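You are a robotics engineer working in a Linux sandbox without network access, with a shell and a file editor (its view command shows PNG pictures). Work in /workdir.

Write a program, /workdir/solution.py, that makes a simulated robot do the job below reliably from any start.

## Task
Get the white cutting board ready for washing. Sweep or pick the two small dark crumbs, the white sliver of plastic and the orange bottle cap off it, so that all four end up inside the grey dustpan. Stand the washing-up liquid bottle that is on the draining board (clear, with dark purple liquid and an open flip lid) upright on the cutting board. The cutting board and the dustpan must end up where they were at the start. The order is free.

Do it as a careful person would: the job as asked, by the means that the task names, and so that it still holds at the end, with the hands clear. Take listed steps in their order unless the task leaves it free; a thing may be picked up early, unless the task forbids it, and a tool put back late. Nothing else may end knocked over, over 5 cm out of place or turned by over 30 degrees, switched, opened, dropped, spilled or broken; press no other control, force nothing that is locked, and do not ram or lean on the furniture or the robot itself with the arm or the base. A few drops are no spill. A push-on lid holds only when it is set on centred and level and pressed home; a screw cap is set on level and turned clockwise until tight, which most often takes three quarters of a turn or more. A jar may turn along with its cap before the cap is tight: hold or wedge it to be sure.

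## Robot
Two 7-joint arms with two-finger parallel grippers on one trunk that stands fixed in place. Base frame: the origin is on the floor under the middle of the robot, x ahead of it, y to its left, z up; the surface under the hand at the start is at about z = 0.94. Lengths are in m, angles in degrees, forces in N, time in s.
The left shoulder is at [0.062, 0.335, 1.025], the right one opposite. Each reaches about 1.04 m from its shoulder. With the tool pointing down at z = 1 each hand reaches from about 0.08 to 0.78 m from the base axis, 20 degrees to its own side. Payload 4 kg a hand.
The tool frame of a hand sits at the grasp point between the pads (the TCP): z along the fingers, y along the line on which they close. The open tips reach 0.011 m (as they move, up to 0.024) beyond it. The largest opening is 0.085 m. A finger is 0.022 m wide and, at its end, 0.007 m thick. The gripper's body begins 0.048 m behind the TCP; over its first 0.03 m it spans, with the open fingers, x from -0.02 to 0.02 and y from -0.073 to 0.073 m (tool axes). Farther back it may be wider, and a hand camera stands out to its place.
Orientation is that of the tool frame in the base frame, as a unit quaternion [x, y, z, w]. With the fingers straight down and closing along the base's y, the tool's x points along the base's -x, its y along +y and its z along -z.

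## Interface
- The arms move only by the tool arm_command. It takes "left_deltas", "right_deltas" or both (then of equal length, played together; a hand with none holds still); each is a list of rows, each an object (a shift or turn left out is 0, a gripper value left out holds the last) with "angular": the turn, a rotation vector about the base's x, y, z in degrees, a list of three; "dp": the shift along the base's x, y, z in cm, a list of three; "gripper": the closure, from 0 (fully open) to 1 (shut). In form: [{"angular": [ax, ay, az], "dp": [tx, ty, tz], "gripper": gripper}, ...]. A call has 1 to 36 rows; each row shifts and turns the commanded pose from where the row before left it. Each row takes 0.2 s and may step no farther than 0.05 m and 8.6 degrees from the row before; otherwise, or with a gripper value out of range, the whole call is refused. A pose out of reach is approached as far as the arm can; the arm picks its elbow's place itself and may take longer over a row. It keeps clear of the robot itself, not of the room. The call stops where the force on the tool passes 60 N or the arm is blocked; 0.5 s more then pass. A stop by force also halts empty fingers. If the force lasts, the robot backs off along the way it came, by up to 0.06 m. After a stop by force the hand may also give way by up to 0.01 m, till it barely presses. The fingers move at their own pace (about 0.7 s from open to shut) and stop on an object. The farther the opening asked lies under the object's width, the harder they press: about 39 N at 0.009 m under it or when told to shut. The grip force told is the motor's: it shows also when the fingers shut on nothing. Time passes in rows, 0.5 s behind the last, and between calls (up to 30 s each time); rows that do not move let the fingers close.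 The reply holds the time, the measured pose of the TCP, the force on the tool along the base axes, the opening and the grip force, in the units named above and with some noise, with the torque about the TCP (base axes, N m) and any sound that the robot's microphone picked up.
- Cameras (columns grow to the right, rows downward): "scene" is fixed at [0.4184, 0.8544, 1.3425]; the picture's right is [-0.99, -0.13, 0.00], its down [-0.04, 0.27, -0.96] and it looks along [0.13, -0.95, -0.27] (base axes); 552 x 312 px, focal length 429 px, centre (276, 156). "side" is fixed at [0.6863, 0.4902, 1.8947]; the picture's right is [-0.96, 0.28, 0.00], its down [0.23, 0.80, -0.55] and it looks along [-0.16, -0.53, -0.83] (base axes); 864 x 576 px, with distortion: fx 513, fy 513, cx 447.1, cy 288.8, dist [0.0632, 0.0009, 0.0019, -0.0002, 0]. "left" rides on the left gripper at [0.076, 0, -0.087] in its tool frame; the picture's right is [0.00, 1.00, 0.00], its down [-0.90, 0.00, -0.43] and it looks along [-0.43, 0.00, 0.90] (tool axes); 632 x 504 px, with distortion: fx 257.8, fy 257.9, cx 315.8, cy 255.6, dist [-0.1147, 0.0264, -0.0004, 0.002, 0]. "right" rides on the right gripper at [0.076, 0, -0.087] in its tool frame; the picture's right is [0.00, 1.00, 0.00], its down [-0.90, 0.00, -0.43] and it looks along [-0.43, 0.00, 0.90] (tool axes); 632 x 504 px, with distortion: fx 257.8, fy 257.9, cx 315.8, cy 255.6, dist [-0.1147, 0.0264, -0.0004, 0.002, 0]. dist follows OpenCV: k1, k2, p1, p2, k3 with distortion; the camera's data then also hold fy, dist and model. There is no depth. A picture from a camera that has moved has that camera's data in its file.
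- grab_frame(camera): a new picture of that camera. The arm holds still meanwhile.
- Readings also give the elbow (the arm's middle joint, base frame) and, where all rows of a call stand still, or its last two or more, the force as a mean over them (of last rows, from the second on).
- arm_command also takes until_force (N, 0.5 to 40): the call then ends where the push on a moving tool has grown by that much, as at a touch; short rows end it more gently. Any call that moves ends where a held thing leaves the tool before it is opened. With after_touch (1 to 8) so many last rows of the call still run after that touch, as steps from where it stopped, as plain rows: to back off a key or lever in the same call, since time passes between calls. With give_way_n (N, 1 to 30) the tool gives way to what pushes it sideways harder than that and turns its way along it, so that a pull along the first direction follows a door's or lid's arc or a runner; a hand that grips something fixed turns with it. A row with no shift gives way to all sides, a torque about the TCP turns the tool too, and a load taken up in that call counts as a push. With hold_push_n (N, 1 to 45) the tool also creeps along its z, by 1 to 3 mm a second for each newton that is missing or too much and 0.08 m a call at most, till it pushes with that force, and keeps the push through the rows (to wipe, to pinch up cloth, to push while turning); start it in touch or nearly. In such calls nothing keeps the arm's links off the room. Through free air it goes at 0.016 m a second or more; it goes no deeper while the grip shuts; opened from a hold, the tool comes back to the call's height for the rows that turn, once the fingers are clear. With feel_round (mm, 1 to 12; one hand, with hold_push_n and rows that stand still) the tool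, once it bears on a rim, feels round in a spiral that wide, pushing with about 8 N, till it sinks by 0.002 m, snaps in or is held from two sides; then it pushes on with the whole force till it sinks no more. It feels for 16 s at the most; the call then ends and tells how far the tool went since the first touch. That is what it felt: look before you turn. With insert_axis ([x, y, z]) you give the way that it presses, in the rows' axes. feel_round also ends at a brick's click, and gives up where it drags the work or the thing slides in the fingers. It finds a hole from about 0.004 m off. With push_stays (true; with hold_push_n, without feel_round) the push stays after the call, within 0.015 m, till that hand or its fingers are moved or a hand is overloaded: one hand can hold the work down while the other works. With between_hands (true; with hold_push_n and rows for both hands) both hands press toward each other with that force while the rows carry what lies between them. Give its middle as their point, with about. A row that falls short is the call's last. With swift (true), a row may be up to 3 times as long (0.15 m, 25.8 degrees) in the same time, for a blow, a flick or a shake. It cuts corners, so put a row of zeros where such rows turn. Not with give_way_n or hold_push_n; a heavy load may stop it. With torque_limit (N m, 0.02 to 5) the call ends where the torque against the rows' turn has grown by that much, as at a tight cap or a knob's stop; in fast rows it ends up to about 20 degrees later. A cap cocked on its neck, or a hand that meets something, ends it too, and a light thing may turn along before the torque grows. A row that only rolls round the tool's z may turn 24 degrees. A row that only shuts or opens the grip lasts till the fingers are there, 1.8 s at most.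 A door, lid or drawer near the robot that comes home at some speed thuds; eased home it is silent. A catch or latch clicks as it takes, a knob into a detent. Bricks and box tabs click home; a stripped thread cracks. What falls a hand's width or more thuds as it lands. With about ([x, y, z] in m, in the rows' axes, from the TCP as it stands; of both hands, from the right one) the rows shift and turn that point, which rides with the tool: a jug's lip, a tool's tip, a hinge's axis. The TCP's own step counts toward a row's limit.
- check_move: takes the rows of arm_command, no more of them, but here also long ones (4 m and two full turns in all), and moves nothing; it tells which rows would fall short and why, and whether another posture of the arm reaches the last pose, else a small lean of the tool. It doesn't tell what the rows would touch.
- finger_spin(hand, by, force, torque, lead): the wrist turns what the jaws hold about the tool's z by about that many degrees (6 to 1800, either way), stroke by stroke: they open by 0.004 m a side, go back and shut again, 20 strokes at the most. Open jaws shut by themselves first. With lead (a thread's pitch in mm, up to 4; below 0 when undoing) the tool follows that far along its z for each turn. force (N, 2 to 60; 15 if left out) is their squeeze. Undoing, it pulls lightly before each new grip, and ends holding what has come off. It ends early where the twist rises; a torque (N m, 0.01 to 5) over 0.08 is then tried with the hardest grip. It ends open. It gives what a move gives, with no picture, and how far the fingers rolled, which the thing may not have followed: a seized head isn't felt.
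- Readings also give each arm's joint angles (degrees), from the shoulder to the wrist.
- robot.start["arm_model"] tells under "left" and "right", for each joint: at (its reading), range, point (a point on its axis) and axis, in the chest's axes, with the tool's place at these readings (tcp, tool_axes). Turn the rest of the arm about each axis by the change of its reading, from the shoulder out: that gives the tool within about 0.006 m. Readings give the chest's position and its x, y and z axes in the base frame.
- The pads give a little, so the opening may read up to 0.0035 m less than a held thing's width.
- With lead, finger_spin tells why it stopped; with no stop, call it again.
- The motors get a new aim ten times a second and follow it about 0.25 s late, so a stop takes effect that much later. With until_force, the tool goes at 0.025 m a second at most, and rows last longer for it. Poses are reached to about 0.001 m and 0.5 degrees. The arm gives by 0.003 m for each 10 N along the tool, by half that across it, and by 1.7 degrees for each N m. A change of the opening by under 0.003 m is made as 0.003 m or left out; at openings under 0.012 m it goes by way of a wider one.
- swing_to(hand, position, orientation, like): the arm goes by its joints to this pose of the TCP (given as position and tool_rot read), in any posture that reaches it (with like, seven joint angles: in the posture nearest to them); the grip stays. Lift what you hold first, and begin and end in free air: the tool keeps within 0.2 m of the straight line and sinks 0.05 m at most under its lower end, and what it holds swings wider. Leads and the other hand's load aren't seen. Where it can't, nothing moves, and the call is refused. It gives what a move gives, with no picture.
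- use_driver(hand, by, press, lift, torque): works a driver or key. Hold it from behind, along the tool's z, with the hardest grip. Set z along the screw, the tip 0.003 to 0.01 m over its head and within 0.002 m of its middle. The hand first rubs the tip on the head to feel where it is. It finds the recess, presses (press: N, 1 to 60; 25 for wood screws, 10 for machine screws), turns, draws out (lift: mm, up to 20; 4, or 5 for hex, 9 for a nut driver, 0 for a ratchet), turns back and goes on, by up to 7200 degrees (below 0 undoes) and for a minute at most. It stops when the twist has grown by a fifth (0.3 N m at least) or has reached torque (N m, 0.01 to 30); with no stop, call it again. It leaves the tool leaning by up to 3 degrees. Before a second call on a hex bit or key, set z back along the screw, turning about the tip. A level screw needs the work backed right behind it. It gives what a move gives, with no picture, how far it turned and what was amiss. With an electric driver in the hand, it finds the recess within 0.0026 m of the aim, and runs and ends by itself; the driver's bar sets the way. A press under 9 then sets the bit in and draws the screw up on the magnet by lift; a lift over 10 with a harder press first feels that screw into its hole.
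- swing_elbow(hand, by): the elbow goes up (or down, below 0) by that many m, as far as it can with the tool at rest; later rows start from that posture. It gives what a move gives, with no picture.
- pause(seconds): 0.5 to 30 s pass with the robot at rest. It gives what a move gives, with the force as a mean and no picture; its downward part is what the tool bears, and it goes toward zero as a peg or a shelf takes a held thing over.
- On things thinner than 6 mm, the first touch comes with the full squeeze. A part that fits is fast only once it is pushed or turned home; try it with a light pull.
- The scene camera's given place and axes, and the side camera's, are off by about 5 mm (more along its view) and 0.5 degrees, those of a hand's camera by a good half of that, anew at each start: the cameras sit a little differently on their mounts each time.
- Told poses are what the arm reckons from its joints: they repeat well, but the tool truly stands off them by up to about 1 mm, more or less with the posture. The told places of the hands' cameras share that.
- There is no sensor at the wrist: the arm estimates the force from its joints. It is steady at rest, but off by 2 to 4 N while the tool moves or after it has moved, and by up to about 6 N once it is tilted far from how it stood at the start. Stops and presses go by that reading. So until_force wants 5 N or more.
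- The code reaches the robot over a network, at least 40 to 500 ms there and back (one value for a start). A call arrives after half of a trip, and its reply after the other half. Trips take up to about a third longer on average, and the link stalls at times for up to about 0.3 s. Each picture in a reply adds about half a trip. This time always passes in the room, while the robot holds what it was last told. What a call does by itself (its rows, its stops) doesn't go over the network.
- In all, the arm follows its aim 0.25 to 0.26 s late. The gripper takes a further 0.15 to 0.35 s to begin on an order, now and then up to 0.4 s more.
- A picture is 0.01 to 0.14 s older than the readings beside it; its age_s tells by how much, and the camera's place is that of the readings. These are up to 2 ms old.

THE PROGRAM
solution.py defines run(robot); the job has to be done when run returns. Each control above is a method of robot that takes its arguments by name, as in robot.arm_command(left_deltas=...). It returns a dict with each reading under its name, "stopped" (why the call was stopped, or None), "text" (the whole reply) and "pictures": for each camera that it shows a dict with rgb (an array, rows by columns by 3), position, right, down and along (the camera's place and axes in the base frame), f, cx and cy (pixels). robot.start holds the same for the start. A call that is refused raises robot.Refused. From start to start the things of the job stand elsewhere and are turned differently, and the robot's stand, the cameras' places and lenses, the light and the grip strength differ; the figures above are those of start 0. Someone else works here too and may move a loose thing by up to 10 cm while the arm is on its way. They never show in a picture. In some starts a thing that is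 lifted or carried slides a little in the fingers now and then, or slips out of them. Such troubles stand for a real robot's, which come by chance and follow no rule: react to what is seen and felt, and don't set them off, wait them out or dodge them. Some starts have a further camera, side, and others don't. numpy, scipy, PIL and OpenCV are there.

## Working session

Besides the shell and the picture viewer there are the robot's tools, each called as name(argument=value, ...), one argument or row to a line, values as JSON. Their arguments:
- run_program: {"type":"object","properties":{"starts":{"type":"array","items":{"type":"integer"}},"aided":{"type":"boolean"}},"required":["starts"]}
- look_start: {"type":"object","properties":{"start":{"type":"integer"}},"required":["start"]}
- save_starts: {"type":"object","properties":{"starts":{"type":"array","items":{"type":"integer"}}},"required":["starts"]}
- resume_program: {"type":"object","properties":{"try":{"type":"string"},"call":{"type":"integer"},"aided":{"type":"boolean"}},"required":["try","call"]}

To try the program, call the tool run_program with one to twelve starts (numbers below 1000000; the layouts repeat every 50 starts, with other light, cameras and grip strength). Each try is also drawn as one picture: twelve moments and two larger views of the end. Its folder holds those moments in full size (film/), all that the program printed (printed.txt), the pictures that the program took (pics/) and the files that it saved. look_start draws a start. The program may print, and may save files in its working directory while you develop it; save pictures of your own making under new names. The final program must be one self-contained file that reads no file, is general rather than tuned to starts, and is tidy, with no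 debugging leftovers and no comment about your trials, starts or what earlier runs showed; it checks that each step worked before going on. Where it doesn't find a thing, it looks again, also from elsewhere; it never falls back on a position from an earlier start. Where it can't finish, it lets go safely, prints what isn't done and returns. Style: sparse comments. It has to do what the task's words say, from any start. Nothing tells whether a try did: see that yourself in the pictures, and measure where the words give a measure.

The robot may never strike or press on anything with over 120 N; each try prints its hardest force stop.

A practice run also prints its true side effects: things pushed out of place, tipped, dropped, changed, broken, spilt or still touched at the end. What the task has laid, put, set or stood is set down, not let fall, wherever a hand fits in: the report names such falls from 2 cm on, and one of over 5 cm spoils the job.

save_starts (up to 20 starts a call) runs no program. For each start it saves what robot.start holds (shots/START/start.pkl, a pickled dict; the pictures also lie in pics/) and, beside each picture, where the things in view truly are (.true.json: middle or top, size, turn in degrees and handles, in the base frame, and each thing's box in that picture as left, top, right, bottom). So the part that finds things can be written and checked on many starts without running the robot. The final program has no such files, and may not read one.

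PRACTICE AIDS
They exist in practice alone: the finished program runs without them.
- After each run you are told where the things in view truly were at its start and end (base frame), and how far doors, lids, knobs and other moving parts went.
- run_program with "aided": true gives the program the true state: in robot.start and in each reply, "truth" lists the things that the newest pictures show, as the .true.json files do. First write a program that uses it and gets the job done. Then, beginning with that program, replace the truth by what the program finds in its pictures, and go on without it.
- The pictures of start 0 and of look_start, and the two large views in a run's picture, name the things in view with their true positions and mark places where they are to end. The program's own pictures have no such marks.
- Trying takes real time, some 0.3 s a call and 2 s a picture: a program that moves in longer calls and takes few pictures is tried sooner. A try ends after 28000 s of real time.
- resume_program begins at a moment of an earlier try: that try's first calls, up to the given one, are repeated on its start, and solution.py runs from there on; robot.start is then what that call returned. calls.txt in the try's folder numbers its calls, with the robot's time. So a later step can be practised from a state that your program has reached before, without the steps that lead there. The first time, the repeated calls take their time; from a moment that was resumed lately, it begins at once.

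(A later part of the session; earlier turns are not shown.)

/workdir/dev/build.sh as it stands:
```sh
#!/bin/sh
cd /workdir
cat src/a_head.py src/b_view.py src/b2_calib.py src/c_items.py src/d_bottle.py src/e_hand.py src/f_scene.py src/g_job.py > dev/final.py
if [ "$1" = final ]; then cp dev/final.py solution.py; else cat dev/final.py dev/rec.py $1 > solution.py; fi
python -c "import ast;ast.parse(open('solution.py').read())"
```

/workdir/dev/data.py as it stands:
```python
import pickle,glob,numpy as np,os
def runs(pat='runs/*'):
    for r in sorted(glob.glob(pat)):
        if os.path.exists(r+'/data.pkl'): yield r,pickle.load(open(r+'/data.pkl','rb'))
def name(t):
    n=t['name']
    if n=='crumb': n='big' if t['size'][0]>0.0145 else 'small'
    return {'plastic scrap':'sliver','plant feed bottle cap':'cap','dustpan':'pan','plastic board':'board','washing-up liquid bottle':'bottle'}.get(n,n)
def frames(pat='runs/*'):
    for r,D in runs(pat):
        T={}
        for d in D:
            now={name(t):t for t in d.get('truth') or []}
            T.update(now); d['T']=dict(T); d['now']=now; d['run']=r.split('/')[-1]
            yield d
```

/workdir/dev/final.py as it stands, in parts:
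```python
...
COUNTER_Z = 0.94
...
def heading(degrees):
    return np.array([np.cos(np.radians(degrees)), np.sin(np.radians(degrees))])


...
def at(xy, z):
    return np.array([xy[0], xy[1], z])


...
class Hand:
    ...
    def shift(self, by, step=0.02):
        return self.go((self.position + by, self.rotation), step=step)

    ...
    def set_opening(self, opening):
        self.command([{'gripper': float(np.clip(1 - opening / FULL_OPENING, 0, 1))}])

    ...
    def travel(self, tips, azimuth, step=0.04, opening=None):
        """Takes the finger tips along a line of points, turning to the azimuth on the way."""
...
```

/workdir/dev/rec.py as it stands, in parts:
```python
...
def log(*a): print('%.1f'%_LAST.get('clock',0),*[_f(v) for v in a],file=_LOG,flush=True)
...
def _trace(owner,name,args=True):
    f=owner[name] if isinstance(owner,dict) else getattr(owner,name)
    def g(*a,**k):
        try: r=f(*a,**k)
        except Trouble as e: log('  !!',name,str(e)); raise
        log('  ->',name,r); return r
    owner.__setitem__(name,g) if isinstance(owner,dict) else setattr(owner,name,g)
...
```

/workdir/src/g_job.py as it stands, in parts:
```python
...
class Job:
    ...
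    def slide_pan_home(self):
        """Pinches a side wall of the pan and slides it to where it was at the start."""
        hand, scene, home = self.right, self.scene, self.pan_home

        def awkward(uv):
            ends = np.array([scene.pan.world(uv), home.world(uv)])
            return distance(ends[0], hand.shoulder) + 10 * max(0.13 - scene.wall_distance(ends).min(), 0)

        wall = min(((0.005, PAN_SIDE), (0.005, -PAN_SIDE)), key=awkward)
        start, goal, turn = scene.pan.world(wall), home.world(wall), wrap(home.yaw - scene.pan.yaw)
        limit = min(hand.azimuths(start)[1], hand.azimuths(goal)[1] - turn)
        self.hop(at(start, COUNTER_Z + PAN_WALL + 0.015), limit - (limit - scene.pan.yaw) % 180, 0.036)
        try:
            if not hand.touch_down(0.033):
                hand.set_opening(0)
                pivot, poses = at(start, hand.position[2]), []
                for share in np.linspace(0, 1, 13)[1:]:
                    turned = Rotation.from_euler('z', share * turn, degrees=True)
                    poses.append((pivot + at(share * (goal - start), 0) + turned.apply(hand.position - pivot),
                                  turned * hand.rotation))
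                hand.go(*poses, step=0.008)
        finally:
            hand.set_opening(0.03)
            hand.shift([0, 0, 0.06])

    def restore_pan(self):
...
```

```bash
cd /workdir && for r in runs/027_*; do echo == $r; grep -E "PUSH|slide_pan_home|truth pan|!!" $r/log.txt | cut -c1-170; done; python dev/check.py 027 | cut -c1-10,100-300; grep -n -E "truth cap|stow|release" runs/027_start322/log.txt | head -12 | cut -c1-200
```

```text
== runs/027_start312
143.4 !! PUSH pan [-0.0536 -0.0014] -13.758
147.6 #82 slide_pan_home.hop r [0.7677 -0.2598 1.0251] w 0.036 g0 F [-0.4, 0.8, -1.9] J [7, 53, 7, 28, -7, 87, 156] 
151.6 #83 slide_pan_home r [0.7684 -0.2599 0.9920] w 0.036 g0 F [-0.1, 0.7, 1.0] J [7, 52, 7, 36, -7, 80, 157] 
153.2 #84 slide_pan_home r [0.7676 -0.2597 0.9927] w 0.004 g24 F [0.0, 2.8, 0.2] J [8, 52, 7, 35, -6, 81, 156] 
156.2 #85 slide_pan_home r [0.7399 -0.2717 0.9920] w 0.004 g24 F [1.8, 0.2, 0.7] J [10, 47, 11, 46, -5, 76, 144] 
157.5 #86 slide_pan_home r [0.7403 -0.2713 0.9923] w 0.030 g0 F [0.5, 0.9, -1.2] J [10, 46, 10, 48, -6, 74, 144] 
158.9 #87 slide_pan_home r [0.7402 -0.2719 1.0519] w 0.030 g0 F [-1.1, 1.8, -0.9] J [9, 47, 10, 36, -6, 86, 143] 
158.9   -> slide_pan_home None
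160.9    truth pan [0.6790 -0.3750 0.9720] 147.000 0
172.5 #96 slide_pan_home.hop r [0.7424 -0.2733 1.0249] w 0.036 g0 F [0.1, 1.9, -1.7] J [6, 53, 7, 27, -6, 93, 144] 
176.4 #97 restore_pan.slide_pan_home r [0.7427 -0.2741 0.9927] w 0.036 g0 F [0.6, 1.2, 0.7] J [6, 52, 7, 35, -6, 86, 145] 
177.8 #98 restore_pan.slide_pan_home r [0.7420 -0.2738 0.9930] w 0.004 g24 F [1.4, 1.4, 1.3] J [7, 53, 7, 34, -6, 87, 144] 
180.9 #99 restore_pan.slide_pan_home r [0.7680 -0.2593 0.9929] w 0.004 g24 F [-1.5, 0.4, 0.9] J [6, 62, 5, 14, -6, 98, 155] 
182.3 #100 restore_pan.slide_pan_home r [0.7700 -0.2597 0.9926] w 0.030 g0 F [-1.1, 1.0, -0.4] J [5, 63, 5, 12, -6, 98, 155] 
183.6 #101 restore_pan.slide_pan_home r [0.7679 -0.2593 1.0124] w 0.030 g0 F [-0.4, 1.7, -2.7] J [5, 65, 6, 2, -8, 105, 154]  right hand out of reach, approached as far a
183.6   !! slide_pan_home the right hand could not get where it should (out of reach)
187.2    truth pan [0.7270 -0.3720 0.9720] 159.000 0
== runs/027_start313
176.0 !! PUSH pan [-0.0485 -0.0004] -7.211
181.8 #98 slide_pan_home.hop r [0.6185 -0.2056 1.0241] w 0.036 g0 F [0.4, 0.5, -0.8] J [22, 38, 22, 57, -13, 86, 20] 
185.8 #99 slide_pan_home r [0.6186 -0.2054 0.9915] w 0.036 g0 F [1.5, 0.2, -1.6] J [24, 39, 23, 62, -14, 81, 21] 
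187.2 #100 slide_pan_home r [0.6184 -0.2035 0.9919] w 0.003 g40 F [1.7, 2.6, -1.4] J [24, 39, 23, 62, -14, 81, 21] 
190.2 #101 slide_pan_home r [0.5835 -0.1992 0.9917] w 0.003 g39 F [2.6, -1.1, -2.3] J [28, 34, 25, 71, -14, 77, 13] 
191.4 #102 slide_pan_home r [0.5834 -0.1992 0.9918] w 0.030 g0 F [2.0, -1.1, -1.7] J [27, 35, 25, 70, -14, 78, 13] 
192.8 #103 slide_pan_home r [0.5836 -0.2001 1.0517] w 0.030 g0 F [0.6, -0.9, -1.4] J [26, 33, 25, 62, -13, 88, 12] 
192.8   -> slide_pan_home None
197.8    truth pan [0.6200 -0.3150 0.9720] -163.000 0
212.8 #112 slide_pan_home.hop r [0.5835 -0.2020 1.0249] w 0.036 g0 F [1.1, 0.7, -1.4] J [26, 34, 25, 66, -14, 83, 13] 
216.8 #113 restore_pan.slide_pan_home r [0.5830 -0.2019 0.9920] w 0.036 g0 F [0.7, -0.5, -1.4] J [26, 35, 24, 70, -14, 78, 14] 
218.0 #114 restore_pan.slide_pan_home r [0.5828 -0.2017 0.9920] w 0.003 g39 F [0.4, -0.7, -1.2] J [27, 35, 24, 70, -14, 78, 13] 
221.0 #115 restore_pan.slide_pan_home r [0.6153 -0.2047 0.9918] w 0.003 g39 F [-0.1, 0.7, -0.9] J [23, 39, 22, 62, -14, 81, 20] 
222.2 #116 restore_pan.slide_pan_home r [0.6153 -0.2047 0.9918] w 0.030 g0 F [0.4, -0.1, -0.9] J [23, 39, 22, 62, -14, 81, 20] 
223.6 #117 restore_pan.slide_pan_home r [0.6154 -0.2045 1.0520] w 0.030 g0 F [1.2, 0.4, -3.2] J [22, 38, 22, 53, -13, 91, 19] 
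223.6   -> slide_pan_home None
228.7    truth pan [0.6670 -0.3140 0.9720] -156.000 0
== runs/027_start315
142.2 !! PUSH pan [-0.0590 0.0246] -26.091
145.8 #81 slide_pan_home.hop r [0.6522 -0.2762 1.0248] w 0.036 g0 F [-0.4, -0.3, -0.3] J [5, 42, 0, 49, 0, 90, 162] 
149.9 #82 slide_pan_home r [0.6523 -0.2754 0.9925] w 0.036 g0 F [0.3, -1.1, 1.4] J [6, 42, 2, 54, -1, 84, 162] 
151.3 #83 slide_pan_home r [0.6523 -0.2751 0.9923] w 0.003 g18 F [0.4, -0.4, 1.5] J [6, 42, 2, 54, -1, 84, 162] 
154.4 #84 slide_pan_home r [0.6403 -0.2760 0.9927] w 0.003 g18 F [0.4, -2.4, -0.8] J [8, 40, 6, 58, -4, 82, 139] 
155.6 #85 slide_pan_home r [0.6403 -0.2760 0.9927] w 0.030 g0 F [0.2, -2.0, -0.9] J [8, 40, 6, 58, -4, 82, 139] 
156.8 #86 slide_pan_home r [0.6394 -0.2756 1.0521] w 0.030 g0 F [-0.7, -1.9, -0.7] J [7, 40, 6, 48, -4, 93, 138] 
156.8   -> slide_pan_home None
158.9    truth pan [0.5600 -0.3670 0.9720] -39.000 0
170.3 #95 slide_pan_home.hop r [0.6415 -0.2770 1.0254] w 0.037 g0 F [0.0, -1.1, -0.5] J [8, 40, 7, 53, -4, 88, 139] 
174.4 #96 restore_pan.slide_pan_home r [0.6419 -0.2768 0.9930] w 0.037 g0 F [-1.0, -1.4, 0.9] J [8, 40, 6, 58, -4, 82, 139] 
175.8 #97 restore_pan.slide_pan_home r [0.6419 -0.2769 0.9930] w 0.003 g18 F [-0.8, -1.4, 0.8] J [8, 40, 6, 58, -4, 82, 139] 
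178.8 #98 restore_pan.slide_pan_home r [0.6526 -0.2744 0.9931] w 0.003 g18 F [-1.7, -0.3, -0.5] J [5, 42, 1, 54, -1, 84, 162] 
180.0 #99 restore_pan.slide_pan_home r [0.6526 -0.2744 0.9931] w 0.030 g0 F [-1.6, -0.2, -0.6] J [5, 42, 1, 54, -1, 84, 162] 
181.3 #100 restore_pan.slide_pan_home r [0.6523 -0.2743 1.0528] w 0.030 g0 F [-0.1, -0.1, -0.6] J [5, 42, 0, 43, -1, 95, 162] 
181.3   -> slide_pan_home None
183.7    truth pan [0.6170 -0.3900 0.9720] -13.000 0
== runs/027_start316
161.4 !! PUSH pan [-0.0294 -0.0819] -1.120
166.7 #95 slide_pan_home.hop r [0.4289 -0.2623 1.0248] w 0.036 g0 F [0.8, -0.8, 0.0] J [23, 11, 16, 99, -3, 71, 42] 
170.7 #96 slide_pan_home r [0.4293 -0.2618 0.9922] w 0.036 g0 F [-0.7, -1.8, 2.6] J [22, 12, 15, 103, -4, 65, 43] 
172.1 #97 slide_pan_home r [0.4291 -0.2618 0.9922] w 0.003 g18 F [-1.0, -1.7, 2.2] J [23, 12, 15, 103, -4, 65, 43] 
175.1 #98 slide_pan_home r [0.4007 -0.3426 0.9923] w 0.003 g19 F [0.4, -1.5, 1.8] J [14, 8, 19, 109, -3, 64, 55] 
176.3 #99 slide_pan_home r [0.4020 -0.3423 0.9922] w 0.030 g0 F [-0.1, -1.9, 3.6] J [14, 8, 19, 109, -3, 64, 54] 
177.7 #100 slide_pan_home r [0.4017 -0.3423 1.0527] w 0.030 g0 F [2.8, -0.4, 0.5] J [14, 5, 18, 100, -2, 75, 53] 
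177.7   -> slide_pan_home None
182.3    truth pan [0.4900 -0.4250 0.9720] 48.000 0
196.7 #109 slide_pan_home.hop r [0.4038 -0.3407 1.0246] w 0.036 g0 F [0.1, -2.9, 1.5] J [18, 6, 23, 104, -3, 70, 54] 
200.7 #110 restore_pan.slide_pan_home r [0.4038 -0.3404 0.9918] w 0.036 g0 F [0.4, -0.5, 1.1] J [18, 8, 23, 109, -4, 64, 55] 
202.1 #111 restore_pan.slide_pan_home r [0.4038 -0.3403 0.9919] w 0.003 g18 F [0.3, 0.0, 1.4] J [18, 8, 23, 109, -4, 64, 55] 
205.1 #112 restore_pan.slide_pan_home r [0.4287 -0.2612 0.9917] w 0.003 g19 F [0.1, -2.2, 2.6] J [28, 13, 21, 103, -5, 65, 44] 
206.5 #113 restore_pan.slide_pan_home r [0.4287 -0.2613 0.9917] w 0.030 g0 F [0.7, -2.0, 2.0] J [28, 13, 21, 103, -5, 65, 44] 
207.9 #114 restore_pan.slide_pan_home r [0.4286 -0.2613 1.0523] w 0.030 g0 F [0.4, -0.9, 1.1] J [28, 9, 21, 95, -4, 76, 43] 
207.9   -> slide_pan_home None
212.3    truth pan [0.5160 -0.3450 0.9720] 49.000 0
== runs/027_start322
140.1 !! PUSH pan [-0.0242 -0.0357] -18.296
144.7 #76 slide_pan_home.hop r [0.3798 -0.3214 1.0246] w 0.036 g0 F [-0.9, 1.3, 0.2] J [12, 3, 12, 108, -1, 69, 93] 
148.9 #77 slide_pan_home r [0.3801 -0.3212 0.9927] w 0.036 g0 F [0.6, 0.5, -0.1] J [12, 5, 12, 112, -1, 63, 94] 
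150.6 #78 slide_pan_home r [0.3800 -0.3213 0.9927] w 0.003 g34 F [1.1, 0.4, 0.4] J [12, 5, 12, 112, -1, 63, 93] 
153.8 #79 slide_pan_home r [0.3606 -0.3185 0.9926] w 0.003 g34 F [1.2, -0.7, -0.3] J [13, 2, 12, 115, -1, 63, 74] 
155.3 #80 slide_pan_home r [0.3606 -0.3186 0.9926] w 0.030 g0 F [0.8, -1.2, -0.4] J [13, 2, 12, 115, -1, 63, 74] 
156.7 #81 slide_pan_home r [0.3603 -0.3187 1.0530] w 0.030 g0 F [1.3, -0.4, -1.3] J [13, -1, 11, 106, 0, 74, 73] 
156.7   -> slide_pan_home None
160.9    truth pan [0.4770 -0.3530 0.9720] 75.000 0
176.0 #90 slide_pan_home.hop r [0.3617 -0.3165 1.0239] w 0.036 g0 F [0.1, -0.6, 0.2] J [20, 1, 17, 110, 0, 69, 73] 
180.2 #91 restore_pan.slide_pan_home r [0.3612 -0.3169 0.9914] w 0.036 g0 F [-1.0, 0.5, 0.1] J [19, 3, 17, 115, -1, 63, 74] 
181.7 #92 restore_pan.slide_pan_home r [0.3612 -0.3168 0.9915] w 0.003 g34 F [-0.9, 0.7, 0.2] J [19, 3, 17, 115, -1, 63, 74] 
184.9 #93 restore_pan.slide_pan_home r [0.3797 -0.3202 0.9915] w 0.003 g35 F [-1.8, -0.8, 1.1] J [17, 5, 17, 112, -2, 63, 94] 
186.4 #94 restore_pan.slide_pan_home r [0.3798 -0.3202 0.9915] w 0.030 g0 F [-1.8, -0.4, 1.0] J [17, 5, 17, 112, -2, 63, 94] 
188.0 #95 restore_pan.slide_pan_home r [0.3789 -0.3200 1.0513] w 0.030 g0 F [-0.2, 0.0, 0.5] J [17, 2, 16, 104, -1, 74, 92] 
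188.0   -> slide_pan_home None
191.6    truth pan [0.5010 -0.3190 0.9720] 93.000 0
== runs/027_start337
155.8 !! PUSH pan [-0.0338 0.0043] 17.110
162.5 #81 slide_pan_home.hop r [0.6090 -0.1762 1.0244] w 0.036 g0 F [0.9, -2.9, 0.5] J [30, 39, 31, 58, -19, 88, 7] 
166.6 #82 slide_pan_home r [0.6092 -0.1760 0.9917] w 0.036 g0 F [0.5, -0.4, -0.9] J [30, 40, 31, 62, -19, 82, 8] 
168.2 #83 slide_pan_home r [0.6093 -0.1761 0.9918] w 0.003 g34 F [0.6, -0.3, -0.9] J [30, 40, 31, 62, -19, 82, 8] 
171.3 #84 slide_pan_home r [0.5432 -0.1846 0.9915] w 0.003 g35 F [0.4, -3.0, 0.8] J [33, 30, 27, 78, -14, 75, 23] 
172.6 #85 slide_pan_home r [0.5432 -0.1846 0.9915] w 0.030 g0 F [0.2, -2.3, 0.8] J [33, 30, 27, 78, -14, 75, 23] 
174.2 #86 slide_pan_home r [0.5429 -0.1851 1.0524] w 0.030 g0 F [0.4, -3.0, -1.2] J [33, 28, 29, 70, -13, 85, 22] 
174.2   -> slide_pan_home None
179.2    truth pan [0.5970 -0.2930 0.9720] 28.000 0
194.0 #95 slide_pan_home.hop r [0.5460 -0.1842 1.0258] w 0.037 g0 F [2.3, -3.6, -0.4] J [36, 30, 32, 73, -16, 81, 24] 
198.1 #96 restore_pan.slide_pan_home r [0.5462 -0.1840 0.9935] w 0.037 g0 F [0.3, -3.5, 1.5] J [35, 31, 32, 78, -16, 76, 25] 
199.9 #97 restore_pan.slide_pan_home r [0.5462 -0.1841 0.9935] w 0.003 g35 F [1.0, -3.3, 1.8] J [35, 31, 32, 78, -16, 76, 25] 
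203.0 #98 restore_pan.slide_pan_home r [0.6121 -0.1772 0.9934] w 0.003 g35 F [-1.0, -3.4, 2.4] J [31, 41, 34, 61, -21, 84, 9] 
204.6 #99 restore_pan.slide_pan_home r [0.6120 -0.1775 0.9934] w 0.030 g0 F [-0.1, -3.4, 1.1] J [31, 41, 34, 61, -21, 84, 9] 
205.9 #100 restore_pan.slide_pan_home r [0.6122 -0.1772 1.0534] w 0.030 g0 F [-0.4, -1.7, 1.2] J [30, 40, 36, 51, -22, 94, 8] 
205.9   -> slide_pan_home None
211.6    truth pan [0.6290 -0.2980 0.9720] 11.000 0
start312 B 4/-1 g 16,21,13,14 lost 0 notseen 0 search 0 carry [] !! PUSH pan [-0.0536 -0.0014] -13.758 !! slide_pan_home the right hand could not get where it should (out of reach) Not done: the bottle is not se
start313 Ban 1/-1 g 26,27,17,16,15 lost 1 notseen 0 search 1 carry [] !! PUSH pan [-0.0485 -0.0004] -7.211 Not done: the bottle is not seen standing on the cutting board.
start315 Bpan 3/0 g 22,22,8,11 lost 0 notseen 0 search 0 carry [] !! PUSH pan [-0.0590 0.0246] -26.091 Not done: the bottle is not seen standing on the cutting board.
start316 Bpan 2/0 g 22,23,x,13,13 lost 1 notseen 0 search 0 carry [] !! PUSH pan [-0.0294 -0.0819] -1.120 Not done: the bottle is not seen standing on the cutting board.
start322 Bn 0/0 g 23,30,15,19 lost 1 notseen 0 search 0 carry [] !! PUSH pan [-0.0242 -0.0357] -18.296 Not done: the bottle is not seen standing on the cutting board.
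start337 Ban 2/0 g 24,26,11,20 lost 0 notseen 0 search 0 carry [] !! PUSH pan [-0.0338 0.0043] 17.110 Not done: the bottle is not seen standing on the cutting board.
34:35.4 #19 fetch.stow r [0.4691 -0.2602 0.9959] w 0.035 g0 F [0.1, 1.5, 0.2] J [10, 17, 1, 96, -1, 67, 157] STOP  the held thing left the tool; the commanded pose is now the measured one
35:35.4   -> stow None
36:36.6 #20 clear_board.release_litter r [0.4694 -0.2601 1.0493] w 0.035 g0 F [-1.0, -0.9, -0.7] J [10, 15, 0, 88, 0, 76, 156] 
39:38.6    truth cap [0.4860 -0.2160 0.9560] -99.000 0
58:62.0 #31 fetch.stow r [0.5489 -0.2862 0.9826] w 0.017 g18 F [0.6, 0.0, 1.2] J [15, 28, 16, 83, -8, 71, 90] 
59:62.0 #32 pic9 stow.pan_is_in_place
62:63.4 #33 fetch.stow r [0.5499 -0.2864 0.9831] w 0.017 g19 F [0.2, -0.8, 0.9] J [15, 28, 16, 82, -8, 71, 90] 
63:66.3 #34 fetch.stow r [0.5495 -0.2867 0.9679] w 0.017 g18 F [-0.2, -0.8, 2.1] J [15, 29, 16, 84, -8, 68, 90] STOP  the force on the tool changed by as much as was asked; the commanded pose 
64:67.3 #35 fetch.stow r [0.5496 -0.2867 0.9701] w 0.017 g19 F [-0.2, -0.8, 0.8] J [15, 28, 16, 84, -8, 69, 90] 
65:68.7 #36 fetch.stow r [0.5497 -0.2867 0.9700] w 0.031 g0 F [-0.2, -0.8, 0.8] J [15, 28, 16, 84, -8, 69, 90] 
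66:68.7   -> stow None
67:70.1 #37 clear_board.release_litter r [0.5503 -0.2864 1.0492] w 0.031 g0 F [-0.4, 0.6, -1.1] J [14, 26, 16, 73, -7, 82, 88] 
```

```bash
cd /workdir && python - <<'E'
p='src/g_job.py'; s=open(p).read()
s=s.replace('''            hand.set_opening(0.03)
            hand.shift([0, 0, 0.06])
''','''            hand.set_opening(0.03)
            hand.travel([at(hand.tip, COUNTER_Z + 0.085)], hand.azimuth, step=0.02)
''')
open(p,'w').write(s)
E
cat > dev/move2.py <<'E'

# ======== dev: shift where the program believes the pan is ========
_rng=None; _n=[]
_st=Job.stow
def _stow(self,item,h):
    global _rng
    if _rng is None:
        _rng=np.random.default_rng(int(self.robot.start['pictures']['left']['rgb'].sum())%10000); _n.append(_rng.integers(0,4))
    if _n[0]==0:
        o=heading(_rng.uniform(0,360))*_rng.uniform(0.05,0.1)
        log('!! SHIFT pan',item.kind,o); self.scene.pan=self.scene.pan._replace(xy=self.scene.pan.xy+o)
    _n[0]-=1
    return _st(self,item,h)
Job.stow=_stow
Job.stand_bottle=lambda self:None
_trace(Job,'slide_pan_home')
E
dev/build.sh dev/move2.py
```

```text
(no output)
```

run_program(
  starts=[362,363,364,365,366,367,368,383],
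  aided=true,
)

```text
start 362: the program ran to its end; ended at 295 s after 154 calls; force stops 0; side effects: none; picture: runs/028_start362/film.png
truly, at the start (base frame, m): crumb middle [0.482, 0.09, 0.954], turned -90.0 degrees; dustpan middle [0.731, -0.371, 0.972], turned 160.0 degrees; crumb middle [0.461, 0.03, 0.954], turned -90.0 degrees; plastic scrap middle [0.469, -0.05, 0.955], turned -90.0 degrees; plant feed bottle cap middle [0.56, 0.06, 0.963], turned -90.0 degrees; washing-up liquid bottle middle [0.601, 0.244, 1.041], turned -16.0 degrees; plastic board middle [0.5, 0.03, 0.945], turned -90.0 degrees; washing-up liquid bottle flip lid middle [0.593, 0.216, 1.146], turned to 176.0 degrees (shut 0.0, open 185.0); washing-up liquid bottle cap middle [0.601, 0.244, 1.143], turned -16.0 degrees
truly, at the end (base frame, m): crumb middle [0.679, -0.35, 0.947], turned 35.0 degrees; dustpan middle [0.74, -0.377, 0.972], turned 157.0 degrees; crumb middle [0.71, -0.362, 0.946], turned -76.0 degrees; plastic scrap middle [0.731, -0.323, 0.948], turned -89.0 degrees; plant feed bottle cap middle [0.693, -0.411, 0.956], turned -93.0 degrees; washing-up liquid bottle middle [0.601, 0.244, 1.041], turned -16.0 degrees; plastic board middle [0.5, 0.03, 0.945], turned -90.0 degrees; washing-up liquid bottle flip lid middle [0.593, 0.216, 1.146], turned to 176.0 degrees (shut 0.0, open 185.0); washing-up liquid bottle cap middle [0.601, 0.244, 1.143], turned -16.0 degrees; sponge middle [0.71, 0.03, 0.956]; kitchen light switch middle [0.885, 0.041, 1.281], turned to 5.0 degrees (shut -5.0, open 5.0)
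truly, parts that move: washing-up liquid bottle flip lid turns from 0 (shut) to 185 (open) degrees: 176 at the start, 176 to 176 on the way, 176 at the end; kitchen light switch turns from -5 (shut) to 5 (open) degrees: 5 at the start, 5 to 5 on the way, 5 at the end
Not done: the bottle is not seen standing on the cutting board.
t 294.8 pics 50

start 363: the program ran to its end; ended at 147 s after 84 calls; force stops 0; side effects: none; picture: runs/028_start363/film.png
truly, at the start (base frame, m): crumb middle [0.483, 0.14, 0.954], turned -90.0 degrees; dustpan middle [0.668, -0.313, 0.972], turned -155.0 degrees; crumb middle [0.461, 0.08, 0.954], turned -90.0 degrees; plastic scrap middle [0.47, 0.0, 0.955], turned -90.0 degrees; plant feed bottle cap middle [0.56, 0.11, 0.963], turned -90.0 degrees; washing-up liquid bottle middle [0.732, 0.317, 1.041], turned 151.0 degrees; plastic board middle [0.5, 0.08, 0.945], turned -90.0 degrees; washing-up liquid bottle cap middle [0.732, 0.317, 1.143], turned 151.0 degrees
truly, at the end (base frame, m): crumb middle [0.633, -0.328, 0.947], turned -90.0 degrees; dustpan middle [0.668, -0.313, 0.972], turned -155.0 degrees; crumb middle [0.597, -0.322, 0.947], turned -106.0 degrees; plastic scrap middle [0.622, -0.277, 0.948], turned -83.0 degrees; plant feed bottle cap middle [0.663, -0.372, 0.956], turned -91.0 degrees; washing-up liquid bottle middle [0.732, 0.317, 1.041], turned 151.0 degrees; plastic board middle [0.501, 0.08, 0.945], turned -90.0 degrees; sponge middle [0.71, 0.08, 0.956]; washing-up liquid bottle cap middle [0.732, 0.317, 1.143], turned 151.0 degrees; washing-up liquid bottle flip lid middle [0.746, 0.342, 1.146], turned to 176.0 degrees (shut 0.0, open 185.0); kitchen light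 switch middle [0.885, 0.091, 1.281], turned to 5.0 degrees (shut -5.0, open 5.0)
truly, parts that move: washing-up liquid bottle flip lid turns from 0 (shut) to 185 (open) degrees: 176 at the start, 176 to 176 on the way, 176 at the end; kitchen light switch turns from -5 (shut) to 5 (open) degrees: 5 at the start, 5 to 5 on the way, 5 at the end
Not done: the bottle is not seen standing on the cutting board.
t 146.9 pics 23

start 364: the program ran to its end; ended at 153 s after 85 calls; force stops 0; side effects: none; picture: runs/028_start364/film.png
truly, at the start (base frame, m): crumb middle [0.482, 0.09, 0.954], turned -90.0 degrees; dustpan middle [0.554, -0.28, 0.972], turned 171.0 degrees; crumb middle [0.461, 0.03, 0.954], turned -90.0 degrees; plastic scrap middle [0.469, -0.05, 0.955], turned -90.0 degrees; plant feed bottle cap middle [0.56, 0.06, 0.963], turned -90.0 degrees; washing-up liquid bottle middle [0.854, 0.218, 1.041], turned 20.0 degrees; plastic board middle [0.5, 0.03, 0.945], turned -90.0 degrees
truly, at the end (base frame, m): crumb middle [0.516, -0.272, 0.947], turned -88.0 degrees; dustpan middle [0.554, -0.28, 0.972], turned 171.0 degrees; crumb middle [0.488, -0.251, 0.947], turned -93.0 degrees; plastic scrap middle [0.538, -0.223, 0.948], turned -92.0 degrees; plant feed bottle cap middle [0.517, -0.325, 0.956], turned -91.0 degrees; washing-up liquid bottle middle [0.854, 0.218, 1.041], turned 20.0 degrees; plastic board middle [0.5, 0.03, 0.945], turned -90.0 degrees; sponge middle [0.71, 0.03, 0.956]; washing-up liquid bottle flip lid middle [0.864, 0.191, 1.146], turned to 176.0 degrees (shut 0.0, open 185.0); washing-up liquid bottle cap middle [0.854, 0.218, 1.143], turned 20.0 degrees; kitchen light switch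 middle [0.885, 0.041, 1.281], turned to 5.0 degrees (shut -5.0, open 5.0)
truly, parts that move: washing-up liquid bottle flip lid turns from 0 (shut) to 185 (open) degrees: 176 at the start, 176 to 176 on the way, 176 at the end; kitchen light switch turns from -5 (shut) to 5 (open) degrees: 5 at the start, 5 to 5 on the way, 5 at the end
Not done: the bottle is not seen standing on the cutting board.
t 152.3 pics 23

start 365: the program ran to its end; ended at 141 s after 84 calls; force stops 0; side effects: none; picture: runs/028_start365/film.png
truly, at the start (base frame, m): crumb middle [0.482, 0.04, 0.954], turned -90.0 degrees; dustpan middle [0.62, -0.39, 0.972], turned -13.0 degrees; crumb middle [0.461, -0.02, 0.954], turned -90.0 degrees; plastic scrap middle [0.469, -0.1, 0.955], turned -90.0 degrees; plant feed bottle cap middle [0.56, 0.01, 0.963], turned -90.0 degrees; washing-up liquid bottle middle [0.664, 0.248, 1.041], turned 71.0 degrees; plastic board middle [0.5, -0.02, 0.945], turned -90.0 degrees; washing-up liquid bottle cap middle [0.664, 0.248, 1.143], turned 71.0 degrees; washing-up liquid bottle flip lid middle [0.691, 0.238, 1.146], turned to 176.0 degrees (shut 0.0, open 185.0)
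truly, at the end (base frame, m): crumb middle [0.664, -0.404, 0.947], turned -90.0 degrees; dustpan middle [0.616, -0.392, 0.972], turned -12.0 degrees; crumb middle [0.624, -0.395, 0.946], turned -109.0 degrees; plastic scrap middle [0.634, -0.448, 0.948], turned -90.0 degrees; plant feed bottle cap middle [0.657, -0.35, 0.956], turned -90.0 degrees; washing-up liquid bottle middle [0.664, 0.248, 1.041], turned 71.0 degrees; plastic board middle [0.501, -0.019, 0.945], turned -90.0 degrees; sponge middle [0.71, -0.02, 0.956]; washing-up liquid bottle cap middle [0.664, 0.248, 1.143], turned 71.0 degrees; washing-up liquid bottle flip lid middle [0.691, 0.238, 1.146], turned to 176.0 degrees (shut 0.0, open 185.0); kitchen light switch middle [0.885, -0.009, 1.281], turned to 5.0 degrees (shut -5.0, open 5.0)
truly, parts that move: washing-up liquid bottle flip lid turns from 0 (shut) to 185 (open) degrees: 176 at the start, 176 to 176 on the way, 176 at the end; kitchen light switch turns from -5 (shut) to 5 (open) degrees: 5 at the start, 5 to 5 on the way, 5 at the end
Not done: the bottle is not seen standing on the cutting board.
t 141.0 pics 23

start 366: the program ran to its end; ended at 143 s after 84 calls; force stops 0; side effects: none; picture: runs/028_start366/film.png
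truly, at the start (base frame, m): crumb middle [0.482, 0.09, 0.954], turned -90.0 degrees; dustpan middle [0.518, -0.344, 0.972], turned 49.0 degrees; crumb middle [0.461, 0.03, 0.954], turned -90.0 degrees; plastic scrap middle [0.469, -0.05, 0.955], turned -90.0 degrees; plant feed bottle cap middle [0.56, 0.06, 0.963], turned -90.0 degrees; washing-up liquid bottle middle [0.69, 0.252, 1.041], turned -160.0 degrees; plastic board middle [0.5, 0.03, 0.945], turned -90.0 degrees; washing-up liquid bottle flip lid middle [0.68, 0.279, 1.146], turned to 176.0 degrees (shut 0.0, open 185.0); washing-up liquid bottle cap middle [0.69, 0.252, 1.143], turned -160.0 degrees; sponge middle [0.71, 0.03, 0.956]
truly, at the end (base frame, m): crumb middle [0.511, -0.307, 0.947], turned -90.0 degrees; dustpan middle [0.518, -0.344, 0.972], turned 49.0 degrees; crumb middle [0.595, -0.318, 0.947], turned -93.0 degrees; plastic scrap middle [0.544, -0.273, 0.948], turned -91.0 degrees; plant feed bottle cap middle [0.549, -0.344, 0.956], turned -91.0 degrees; washing-up liquid bottle middle [0.69, 0.252, 1.041], turned -160.0 degrees; plastic board middle [0.5, 0.03, 0.945], turned -90.0 degrees; sponge middle [0.71, 0.03, 0.956]; washing-up liquid bottle cap middle [0.69, 0.252, 1.143], turned -160.0 degrees; washing-up liquid bottle flip lid middle [0.68, 0.279, 1.146], turned to 176.0 degrees (shut 0.0, open 185.0); kitchen light switch middle [0.885, 0.041, 1.281], turned to 5.0 degrees (shut -5.0, open 5.0)
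truly, parts that move: washing-up liquid bottle flip lid turns from 0 (shut) to 185 (open) degrees: 176 at the start, 176 to 176 on the way, 176 at the end; kitchen light switch turns from -5 (shut) to 5 (open) degrees: 5 at the start, 5 to 5 on the way, 5 at the end
Not done: the bottle is not seen standing on the cutting board.
t 143.1 pics 23

start 367: the program ran to its end; ended at 206 s after 99 calls; force stops 0; side effects: none; picture: runs/028_start367/film.png
truly, at the start (base frame, m): crumb middle [0.532, 0.04, 0.954], turned -90.0 degrees; dustpan middle [0.544, -0.466, 0.972], turned 2.0 degrees; plastic scrap middle [0.519, -0.1, 0.955], turned -90.0 degrees; plant feed bottle cap middle [0.61, 0.01, 0.963], turned -90.0 degrees; washing-up liquid bottle middle [0.765, 0.237, 1.041], turned 43.0 degrees; plastic board middle [0.55, -0.02, 0.945], turned -90.0 degrees; washing-up liquid bottle cap middle [0.765, 0.237, 1.143], turned 43.0 degrees; washing-up liquid bottle flip lid middle [0.785, 0.216, 1.146], turned to 176.0 degrees (shut 0.0, open 185.0)
truly, at the end (base frame, m): crumb middle [0.582, -0.465, 0.947], turned 86.0 degrees; dustpan middle [0.544, -0.466, 0.972], turned 2.0 degrees; crumb middle [0.614, -0.483, 0.947], turned -112.0 degrees; plastic scrap middle [0.575, -0.522, 0.948], turned -89.0 degrees; plant feed bottle cap middle [0.572, -0.414, 0.956], turned -101.0 degrees; washing-up liquid bottle middle [0.765, 0.237, 1.041], turned 43.0 degrees; plastic board middle [0.55, -0.02, 0.945], turned -90.0 degrees; sponge middle [0.76, -0.02, 0.956]; washing-up liquid bottle flip lid middle [0.785, 0.216, 1.146], turned to 176.0 degrees (shut 0.0, open 185.0); washing-up liquid bottle cap middle [0.765,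 0.237, 1.143], turned 43.0 degrees; kitchen light switch middle [0.935, -0.009, 1.281], turned to 5.0 degrees (shut -5.0, open 5.0)
truly, parts that move: washing-up liquid bottle flip lid turns from 0 (shut) to 185 (open) degrees: 176 at the start, 176 to 176 on the way, 176 at the end; kitchen light switch turns from -5 (shut) to 5 (open) degrees: 5 at the start, 5 to 5 on the way, 5 at the end
Not done: the bottle is not seen standing on the cutting board.
t 205.7 pics 26

start 368: the program ran to its end; ended at 226 s after 121 calls; force stops 0; side effects: none; picture: runs/028_start368/film.png
truly, at the start (base frame, m): crumb middle [0.482, 0.09, 0.954], turned -90.0 degrees; dustpan middle [0.726, -0.394, 0.972], turned 154.0 degrees; crumb middle [0.461, 0.03, 0.954], turned -90.0 degrees; plastic scrap middle [0.469, -0.05, 0.955], turned -90.0 degrees; plant feed bottle cap middle [0.56, 0.06, 0.963], turned -90.0 degrees; washing-up liquid bottle middle [0.816, 0.189, 1.041], turned -148.0 degrees; plastic board middle [0.5, 0.03, 0.945], turned -90.0 degrees; sponge middle [0.71, 0.03, 0.956]
truly, at the end (base frame, m): crumb middle [0.688, -0.378, 0.947], turned -82.0 degrees; dustpan middle [0.724, -0.395, 0.972], turned 154.0 degrees; crumb middle [0.669, -0.348, 0.947], turned -96.0 degrees; plastic scrap middle [0.719, -0.336, 0.952], turned -67.0 degrees; plant feed bottle cap middle [0.675, -0.428, 0.956], turned -92.0 degrees; washing-up liquid bottle middle [0.816, 0.189, 1.041], turned -148.0 degrees; plastic board middle [0.5, 0.03, 0.945], turned -90.0 degrees; sponge middle [0.71, 0.03, 0.956]; washing-up liquid bottle cap middle [0.816, 0.189, 1.143], turned -148.0 degrees; washing-up liquid bottle flip lid middle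 [0.801, 0.213, 1.146], turned to 176.0 degrees (shut 0.0, open 185.0); kitchen light switch middle [0.885, 0.041, 1.281], turned to 5.0 degrees (shut -5.0, open 5.0)
truly, parts that move: washing-up liquid bottle flip lid turns from 0 (shut) to 185 (open) degrees: 176 at the start, 176 to 176 on the way, 176 at the end; kitchen light switch turns from -5 (shut) to 5 (open) degrees: 5 at the start, 5 to 5 on the way, 5 at the end
Not done: the bottle is not seen standing on the cutting board.
t 225.8 pics 33

start 383: the program ran to its end; ended at 220 s after 95 calls; force stops 0; side effects: none; picture: runs/028_start383/film.png
truly, at the start (base frame, m): crumb middle [0.432, 0.04, 0.954], turned -90.0 degrees; dustpan middle [0.613, -0.427, 0.972], turned 7.0 degrees; crumb middle [0.411, -0.02, 0.954], turned -90.0 degrees; plastic scrap middle [0.419, -0.1, 0.955], turned -90.0 degrees; plant feed bottle cap middle [0.51, 0.01, 0.963], turned -90.0 degrees; washing-up liquid bottle middle [0.702, 0.275, 1.041], turned 162.0 degrees; plastic board middle [0.45, -0.02, 0.945], turned -90.0 degrees; washing-up liquid bottle cap middle [0.702, 0.275, 1.143], turned 162.0 degrees; washing-up liquid bottle flip lid middle [0.711, 0.302, 1.146], turned to 176.0 degrees (shut 0.0, open 185.0); sponge middle [0.66, -0.02, 0.956]
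truly, at the end (base frame, m): crumb middle [0.65, -0.426, 0.947], turned -82.0 degrees; dustpan middle [0.61, -0.428, 0.972], turned 7.0 degrees; crumb middle [0.677, -0.409, 0.947], turned -87.0 degrees; plastic scrap middle [0.648, -0.51, 0.948], turned -82.0 degrees; plant feed bottle cap middle [0.634, -0.373, 0.956], turned -90.0 degrees; washing-up liquid bottle middle [0.702, 0.275, 1.041], turned 162.0 degrees; plastic board middle [0.451, -0.02, 0.945], turned -90.0 degrees; sponge middle [0.66, -0.02, 0.956]; washing-up liquid bottle cap middle [0.702, 0.275, 1.143], turned 162.0 degrees; kitchen light switch middle [0.835, -0.009, 1.281], turned to 5.0 degrees (shut -5.0, open 5.0); washing-up liquid bottle flip lid middle [0.711, 0.302, 1.146], turned to 176.0 degrees (shut 0.0, open 185.0); tap spout middle [0.669, 0.521, 1.138], turned to -27.8 degrees (shut -75.0, open 75.0)
truly, parts that move: washing-up liquid bottle flip lid turns from 0 (shut) to 185 (open) degrees: 176 at the start, 176 to 176 on the way, 176 at the end; tap lever turns from 0 (shut) to 26 (open) degrees: -0 at the start, -0 to -0 on the way, -0 at the end; tap spout turns from -75 (shut) to 75 (open) degrees: -27.8 at the start, -27.8 to -27.8 on the way, -27.8 at the end; tap temperature swivel turns from -45 (shut) to 45 (open) degrees: 0 at the start, 0 to 0 on the way, 0 at the end; kitchen light switch turns from -5 (shut) to 5 (open) degrees: 5 at the start, 5 to 5 on the way, 5 at the end
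Not done: the bottle is not seen standing on the cutting board.
t 219.1 pics 25
```

```bash
cd /workdir && for r in runs/028_*; do echo == $r; grep -E "SHIFT|-> slide_pan_home|truth pan|!!|pan_is_in_place False|over 60|60 N" $r/log.txt | cut -c1-170; done; python dev/check.py 028 | sed 's/BAD {[^}]*}//' | cut -c1-110; grep -c . runs/028_start362/log.txt; grep -E "\-> (next_litter|pick|sweep)|truth (cap|sliver|big|small)" runs/028_start362/log.txt | cut -c1-120
```

```text
== runs/028_start362
66.4 !! SHIFT pan sliver [0.0621 -0.0047]
72.3    truth pan [0.7400 -0.3770 0.9720] 157.000 0
72.3   -> pan_is_in_place False
== runs/028_start363
122.3 !! SHIFT pan crumb [-0.0942 -0.0257]
128.9   -> pan_is_in_place False
== runs/028_start364
128.6 !! SHIFT pan crumb [0.0505 0.0182]
134.0   -> pan_is_in_place False
== runs/028_start365
57.3 !! SHIFT pan sliver [-0.0442 0.0351]
63.9    truth pan [0.6160 -0.3920 0.9720] -12.000 0
63.9   -> pan_is_in_place False
== runs/028_start366
28.3 !! SHIFT pan cap [0.0465 -0.0551]
== runs/028_start367
70.0 !! SHIFT pan sliver [-0.0221 0.0770]
74.6   -> pan_is_in_place False
== runs/028_start368
62.3 !! SHIFT pan sliver [0.0501 0.0526]
67.6   !! stow the right hand could not get where it should (out of reach)
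75.0    truth pan [0.7480 -0.4170 0.9720] 147.000 0
219.1   -> slide_pan_home None
221.2    truth pan [0.7240 -0.3950 0.9720] 154.000 0
== runs/028_start383
72.8 !! SHIFT pan sliver [0.0609 -0.0739]
83.0    truth pan [0.6120 -0.4640 0.9720] 0.000 0
83.0   -> pan_is_in_place False
208.1   -> slide_pan_home None
213.7    truth pan [0.6100 -0.4280 0.9720] 7.000 0
start362  board 0/0 pan 10/-3 g 26,27,16,16,x,x,x,x,x,x,x,16 lost 2 notseen 2 search 0 carry [] !! SHIFT pan s
start363  board 1/0 pan 0/0 g 21,26,12,13 lost 0 notseen 0 search 0 carry [] !! SHIFT pan crumb [-0.0942 -0.02
start364  board 0/0 pan 0/0 g 32,33,16,18 lost 0 notseen 0 search 0 carry [] !! SHIFT pan crumb [0.0505 0.0182
start365  board 1/0 pan 4/1 g 25,26,15,16 lost 0 notseen 0 search 0 carry [] !! SHIFT pan sliver [-0.0442 0.03
start366  board 0/0 pan 0/0 g 30,35,21,22 lost 0 notseen 0 search 0 carry [] !! SHIFT pan cap [0.0465 -0.0551]
start367  board 0/0 pan 0/0 g 24,24,16,15,16 lost 1 notseen 0 search 0 carry [] !! SHIFT pan sliver [-0.0221 0
start368  board 0/0 pan 2/0 g 26,25,17,15,18 lost 0 notseen 1 search 2 carry [] !! SHIFT pan sliver [0.0501 0.
start383  board 1/0 pan 3/0 g 25,34,16,21 lost 0 notseen 0 search 0 carry [] !! SHIFT pan sliver [0.0609 -0.07
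330
20.8   -> next_litter (cap,[0.5580 0.0593],None,0.042,1.000)
31.4   -> pick 0.004
38.1    truth cap [0.6860 -0.4080 0.9800] -90.000 1
48.4    truth cap [0.6860 -0.4080 0.9560] -91.000 0
52.1   -> next_litter (sliver,[0.4675 -0.0475],180,0.020,0.192)
66.4   -> pick -0.003
72.3    truth sliver [0.7830 -0.3220 0.9650] -91.000 10
72.3    truth cap [0.6930 -0.4110 0.9560] -93.000 0
74.7    truth sliver [0.7820 -0.3240 1.1170] -89.000 22
78.3    truth sliver [0.7310 -0.3230 0.9640] -88.000 2
89.4    truth sliver [0.7310 -0.3230 0.9480] -89.000 0
93.2   -> next_litter (crumb,[0.4816 0.0910],73.722,0.016,0.685)
105.7   -> pick -0.002
114.9    truth big [0.6200 -0.2130 0.9430] 19.000 159
118.8   -> next_litter (crumb,[0.6236 -0.2089],247.000,0.017,1.337)
129.7   -> next_litter (crumb,[0.4602 0.0309],82.858,0.011,0.562)
141.8   -> pick -0.002
147.7    truth small [0.6960 -0.3580 0.9640] -105.000 7
155.1    truth small [0.7100 -0.3620 0.9460] -76.000 174
159.2   -> next_litter (crumb,[0.6151 0.2344],47.473,0.016,0.280)
159.2   -> pick None
166.8   -> next_litter (crumb,[0.6155 0.2349],47.314,0.015,0.286)
166.8   -> pick None
176.0   -> next_litter (crumb,[0.6152 0.2342],50.657,0.017,0.298)
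176.0   -> pick None
184.4   -> next_litter (crumb,[0.6242 -0.2090],247.000,0.017,1.292)
204.9   -> next_litter (crumb,[0.6156 0.2346],50.365,0.015,0.285)
204.9   -> pick None
214.0   -> next_litter (crumb,[0.6242 -0.2093],247.000,0.017,1.257)
231.3   -> sweep None
236.6    truth big [0.5950 -0.2040 0.9430] 35.000 156
240.3   -> next_litter (crumb,[0.6151 0.2344],47.469,0.017,0.282)
240.3   -> pick None
248.7   -> next_litter (crumb,[0.6156 0.2349],46.874,0.015,0.273)
248.7   -> pick None
256.9   -> next_litter (crumb,[0.6151 0.2345],47.469,0.017,0.280)
256.9   -> pick None
266.2   -> next_litter (crumb,[0.5946 -0.2011],61.975,0.015,0.692)
279.0   -> pick -0.002
281.6    truth big [0.6770 -0.3520 0.9640] 35.000 156
291.2    truth big [0.6790 -0.3500 0.9470] 35.000 160
294.8   -> next_litter None
```

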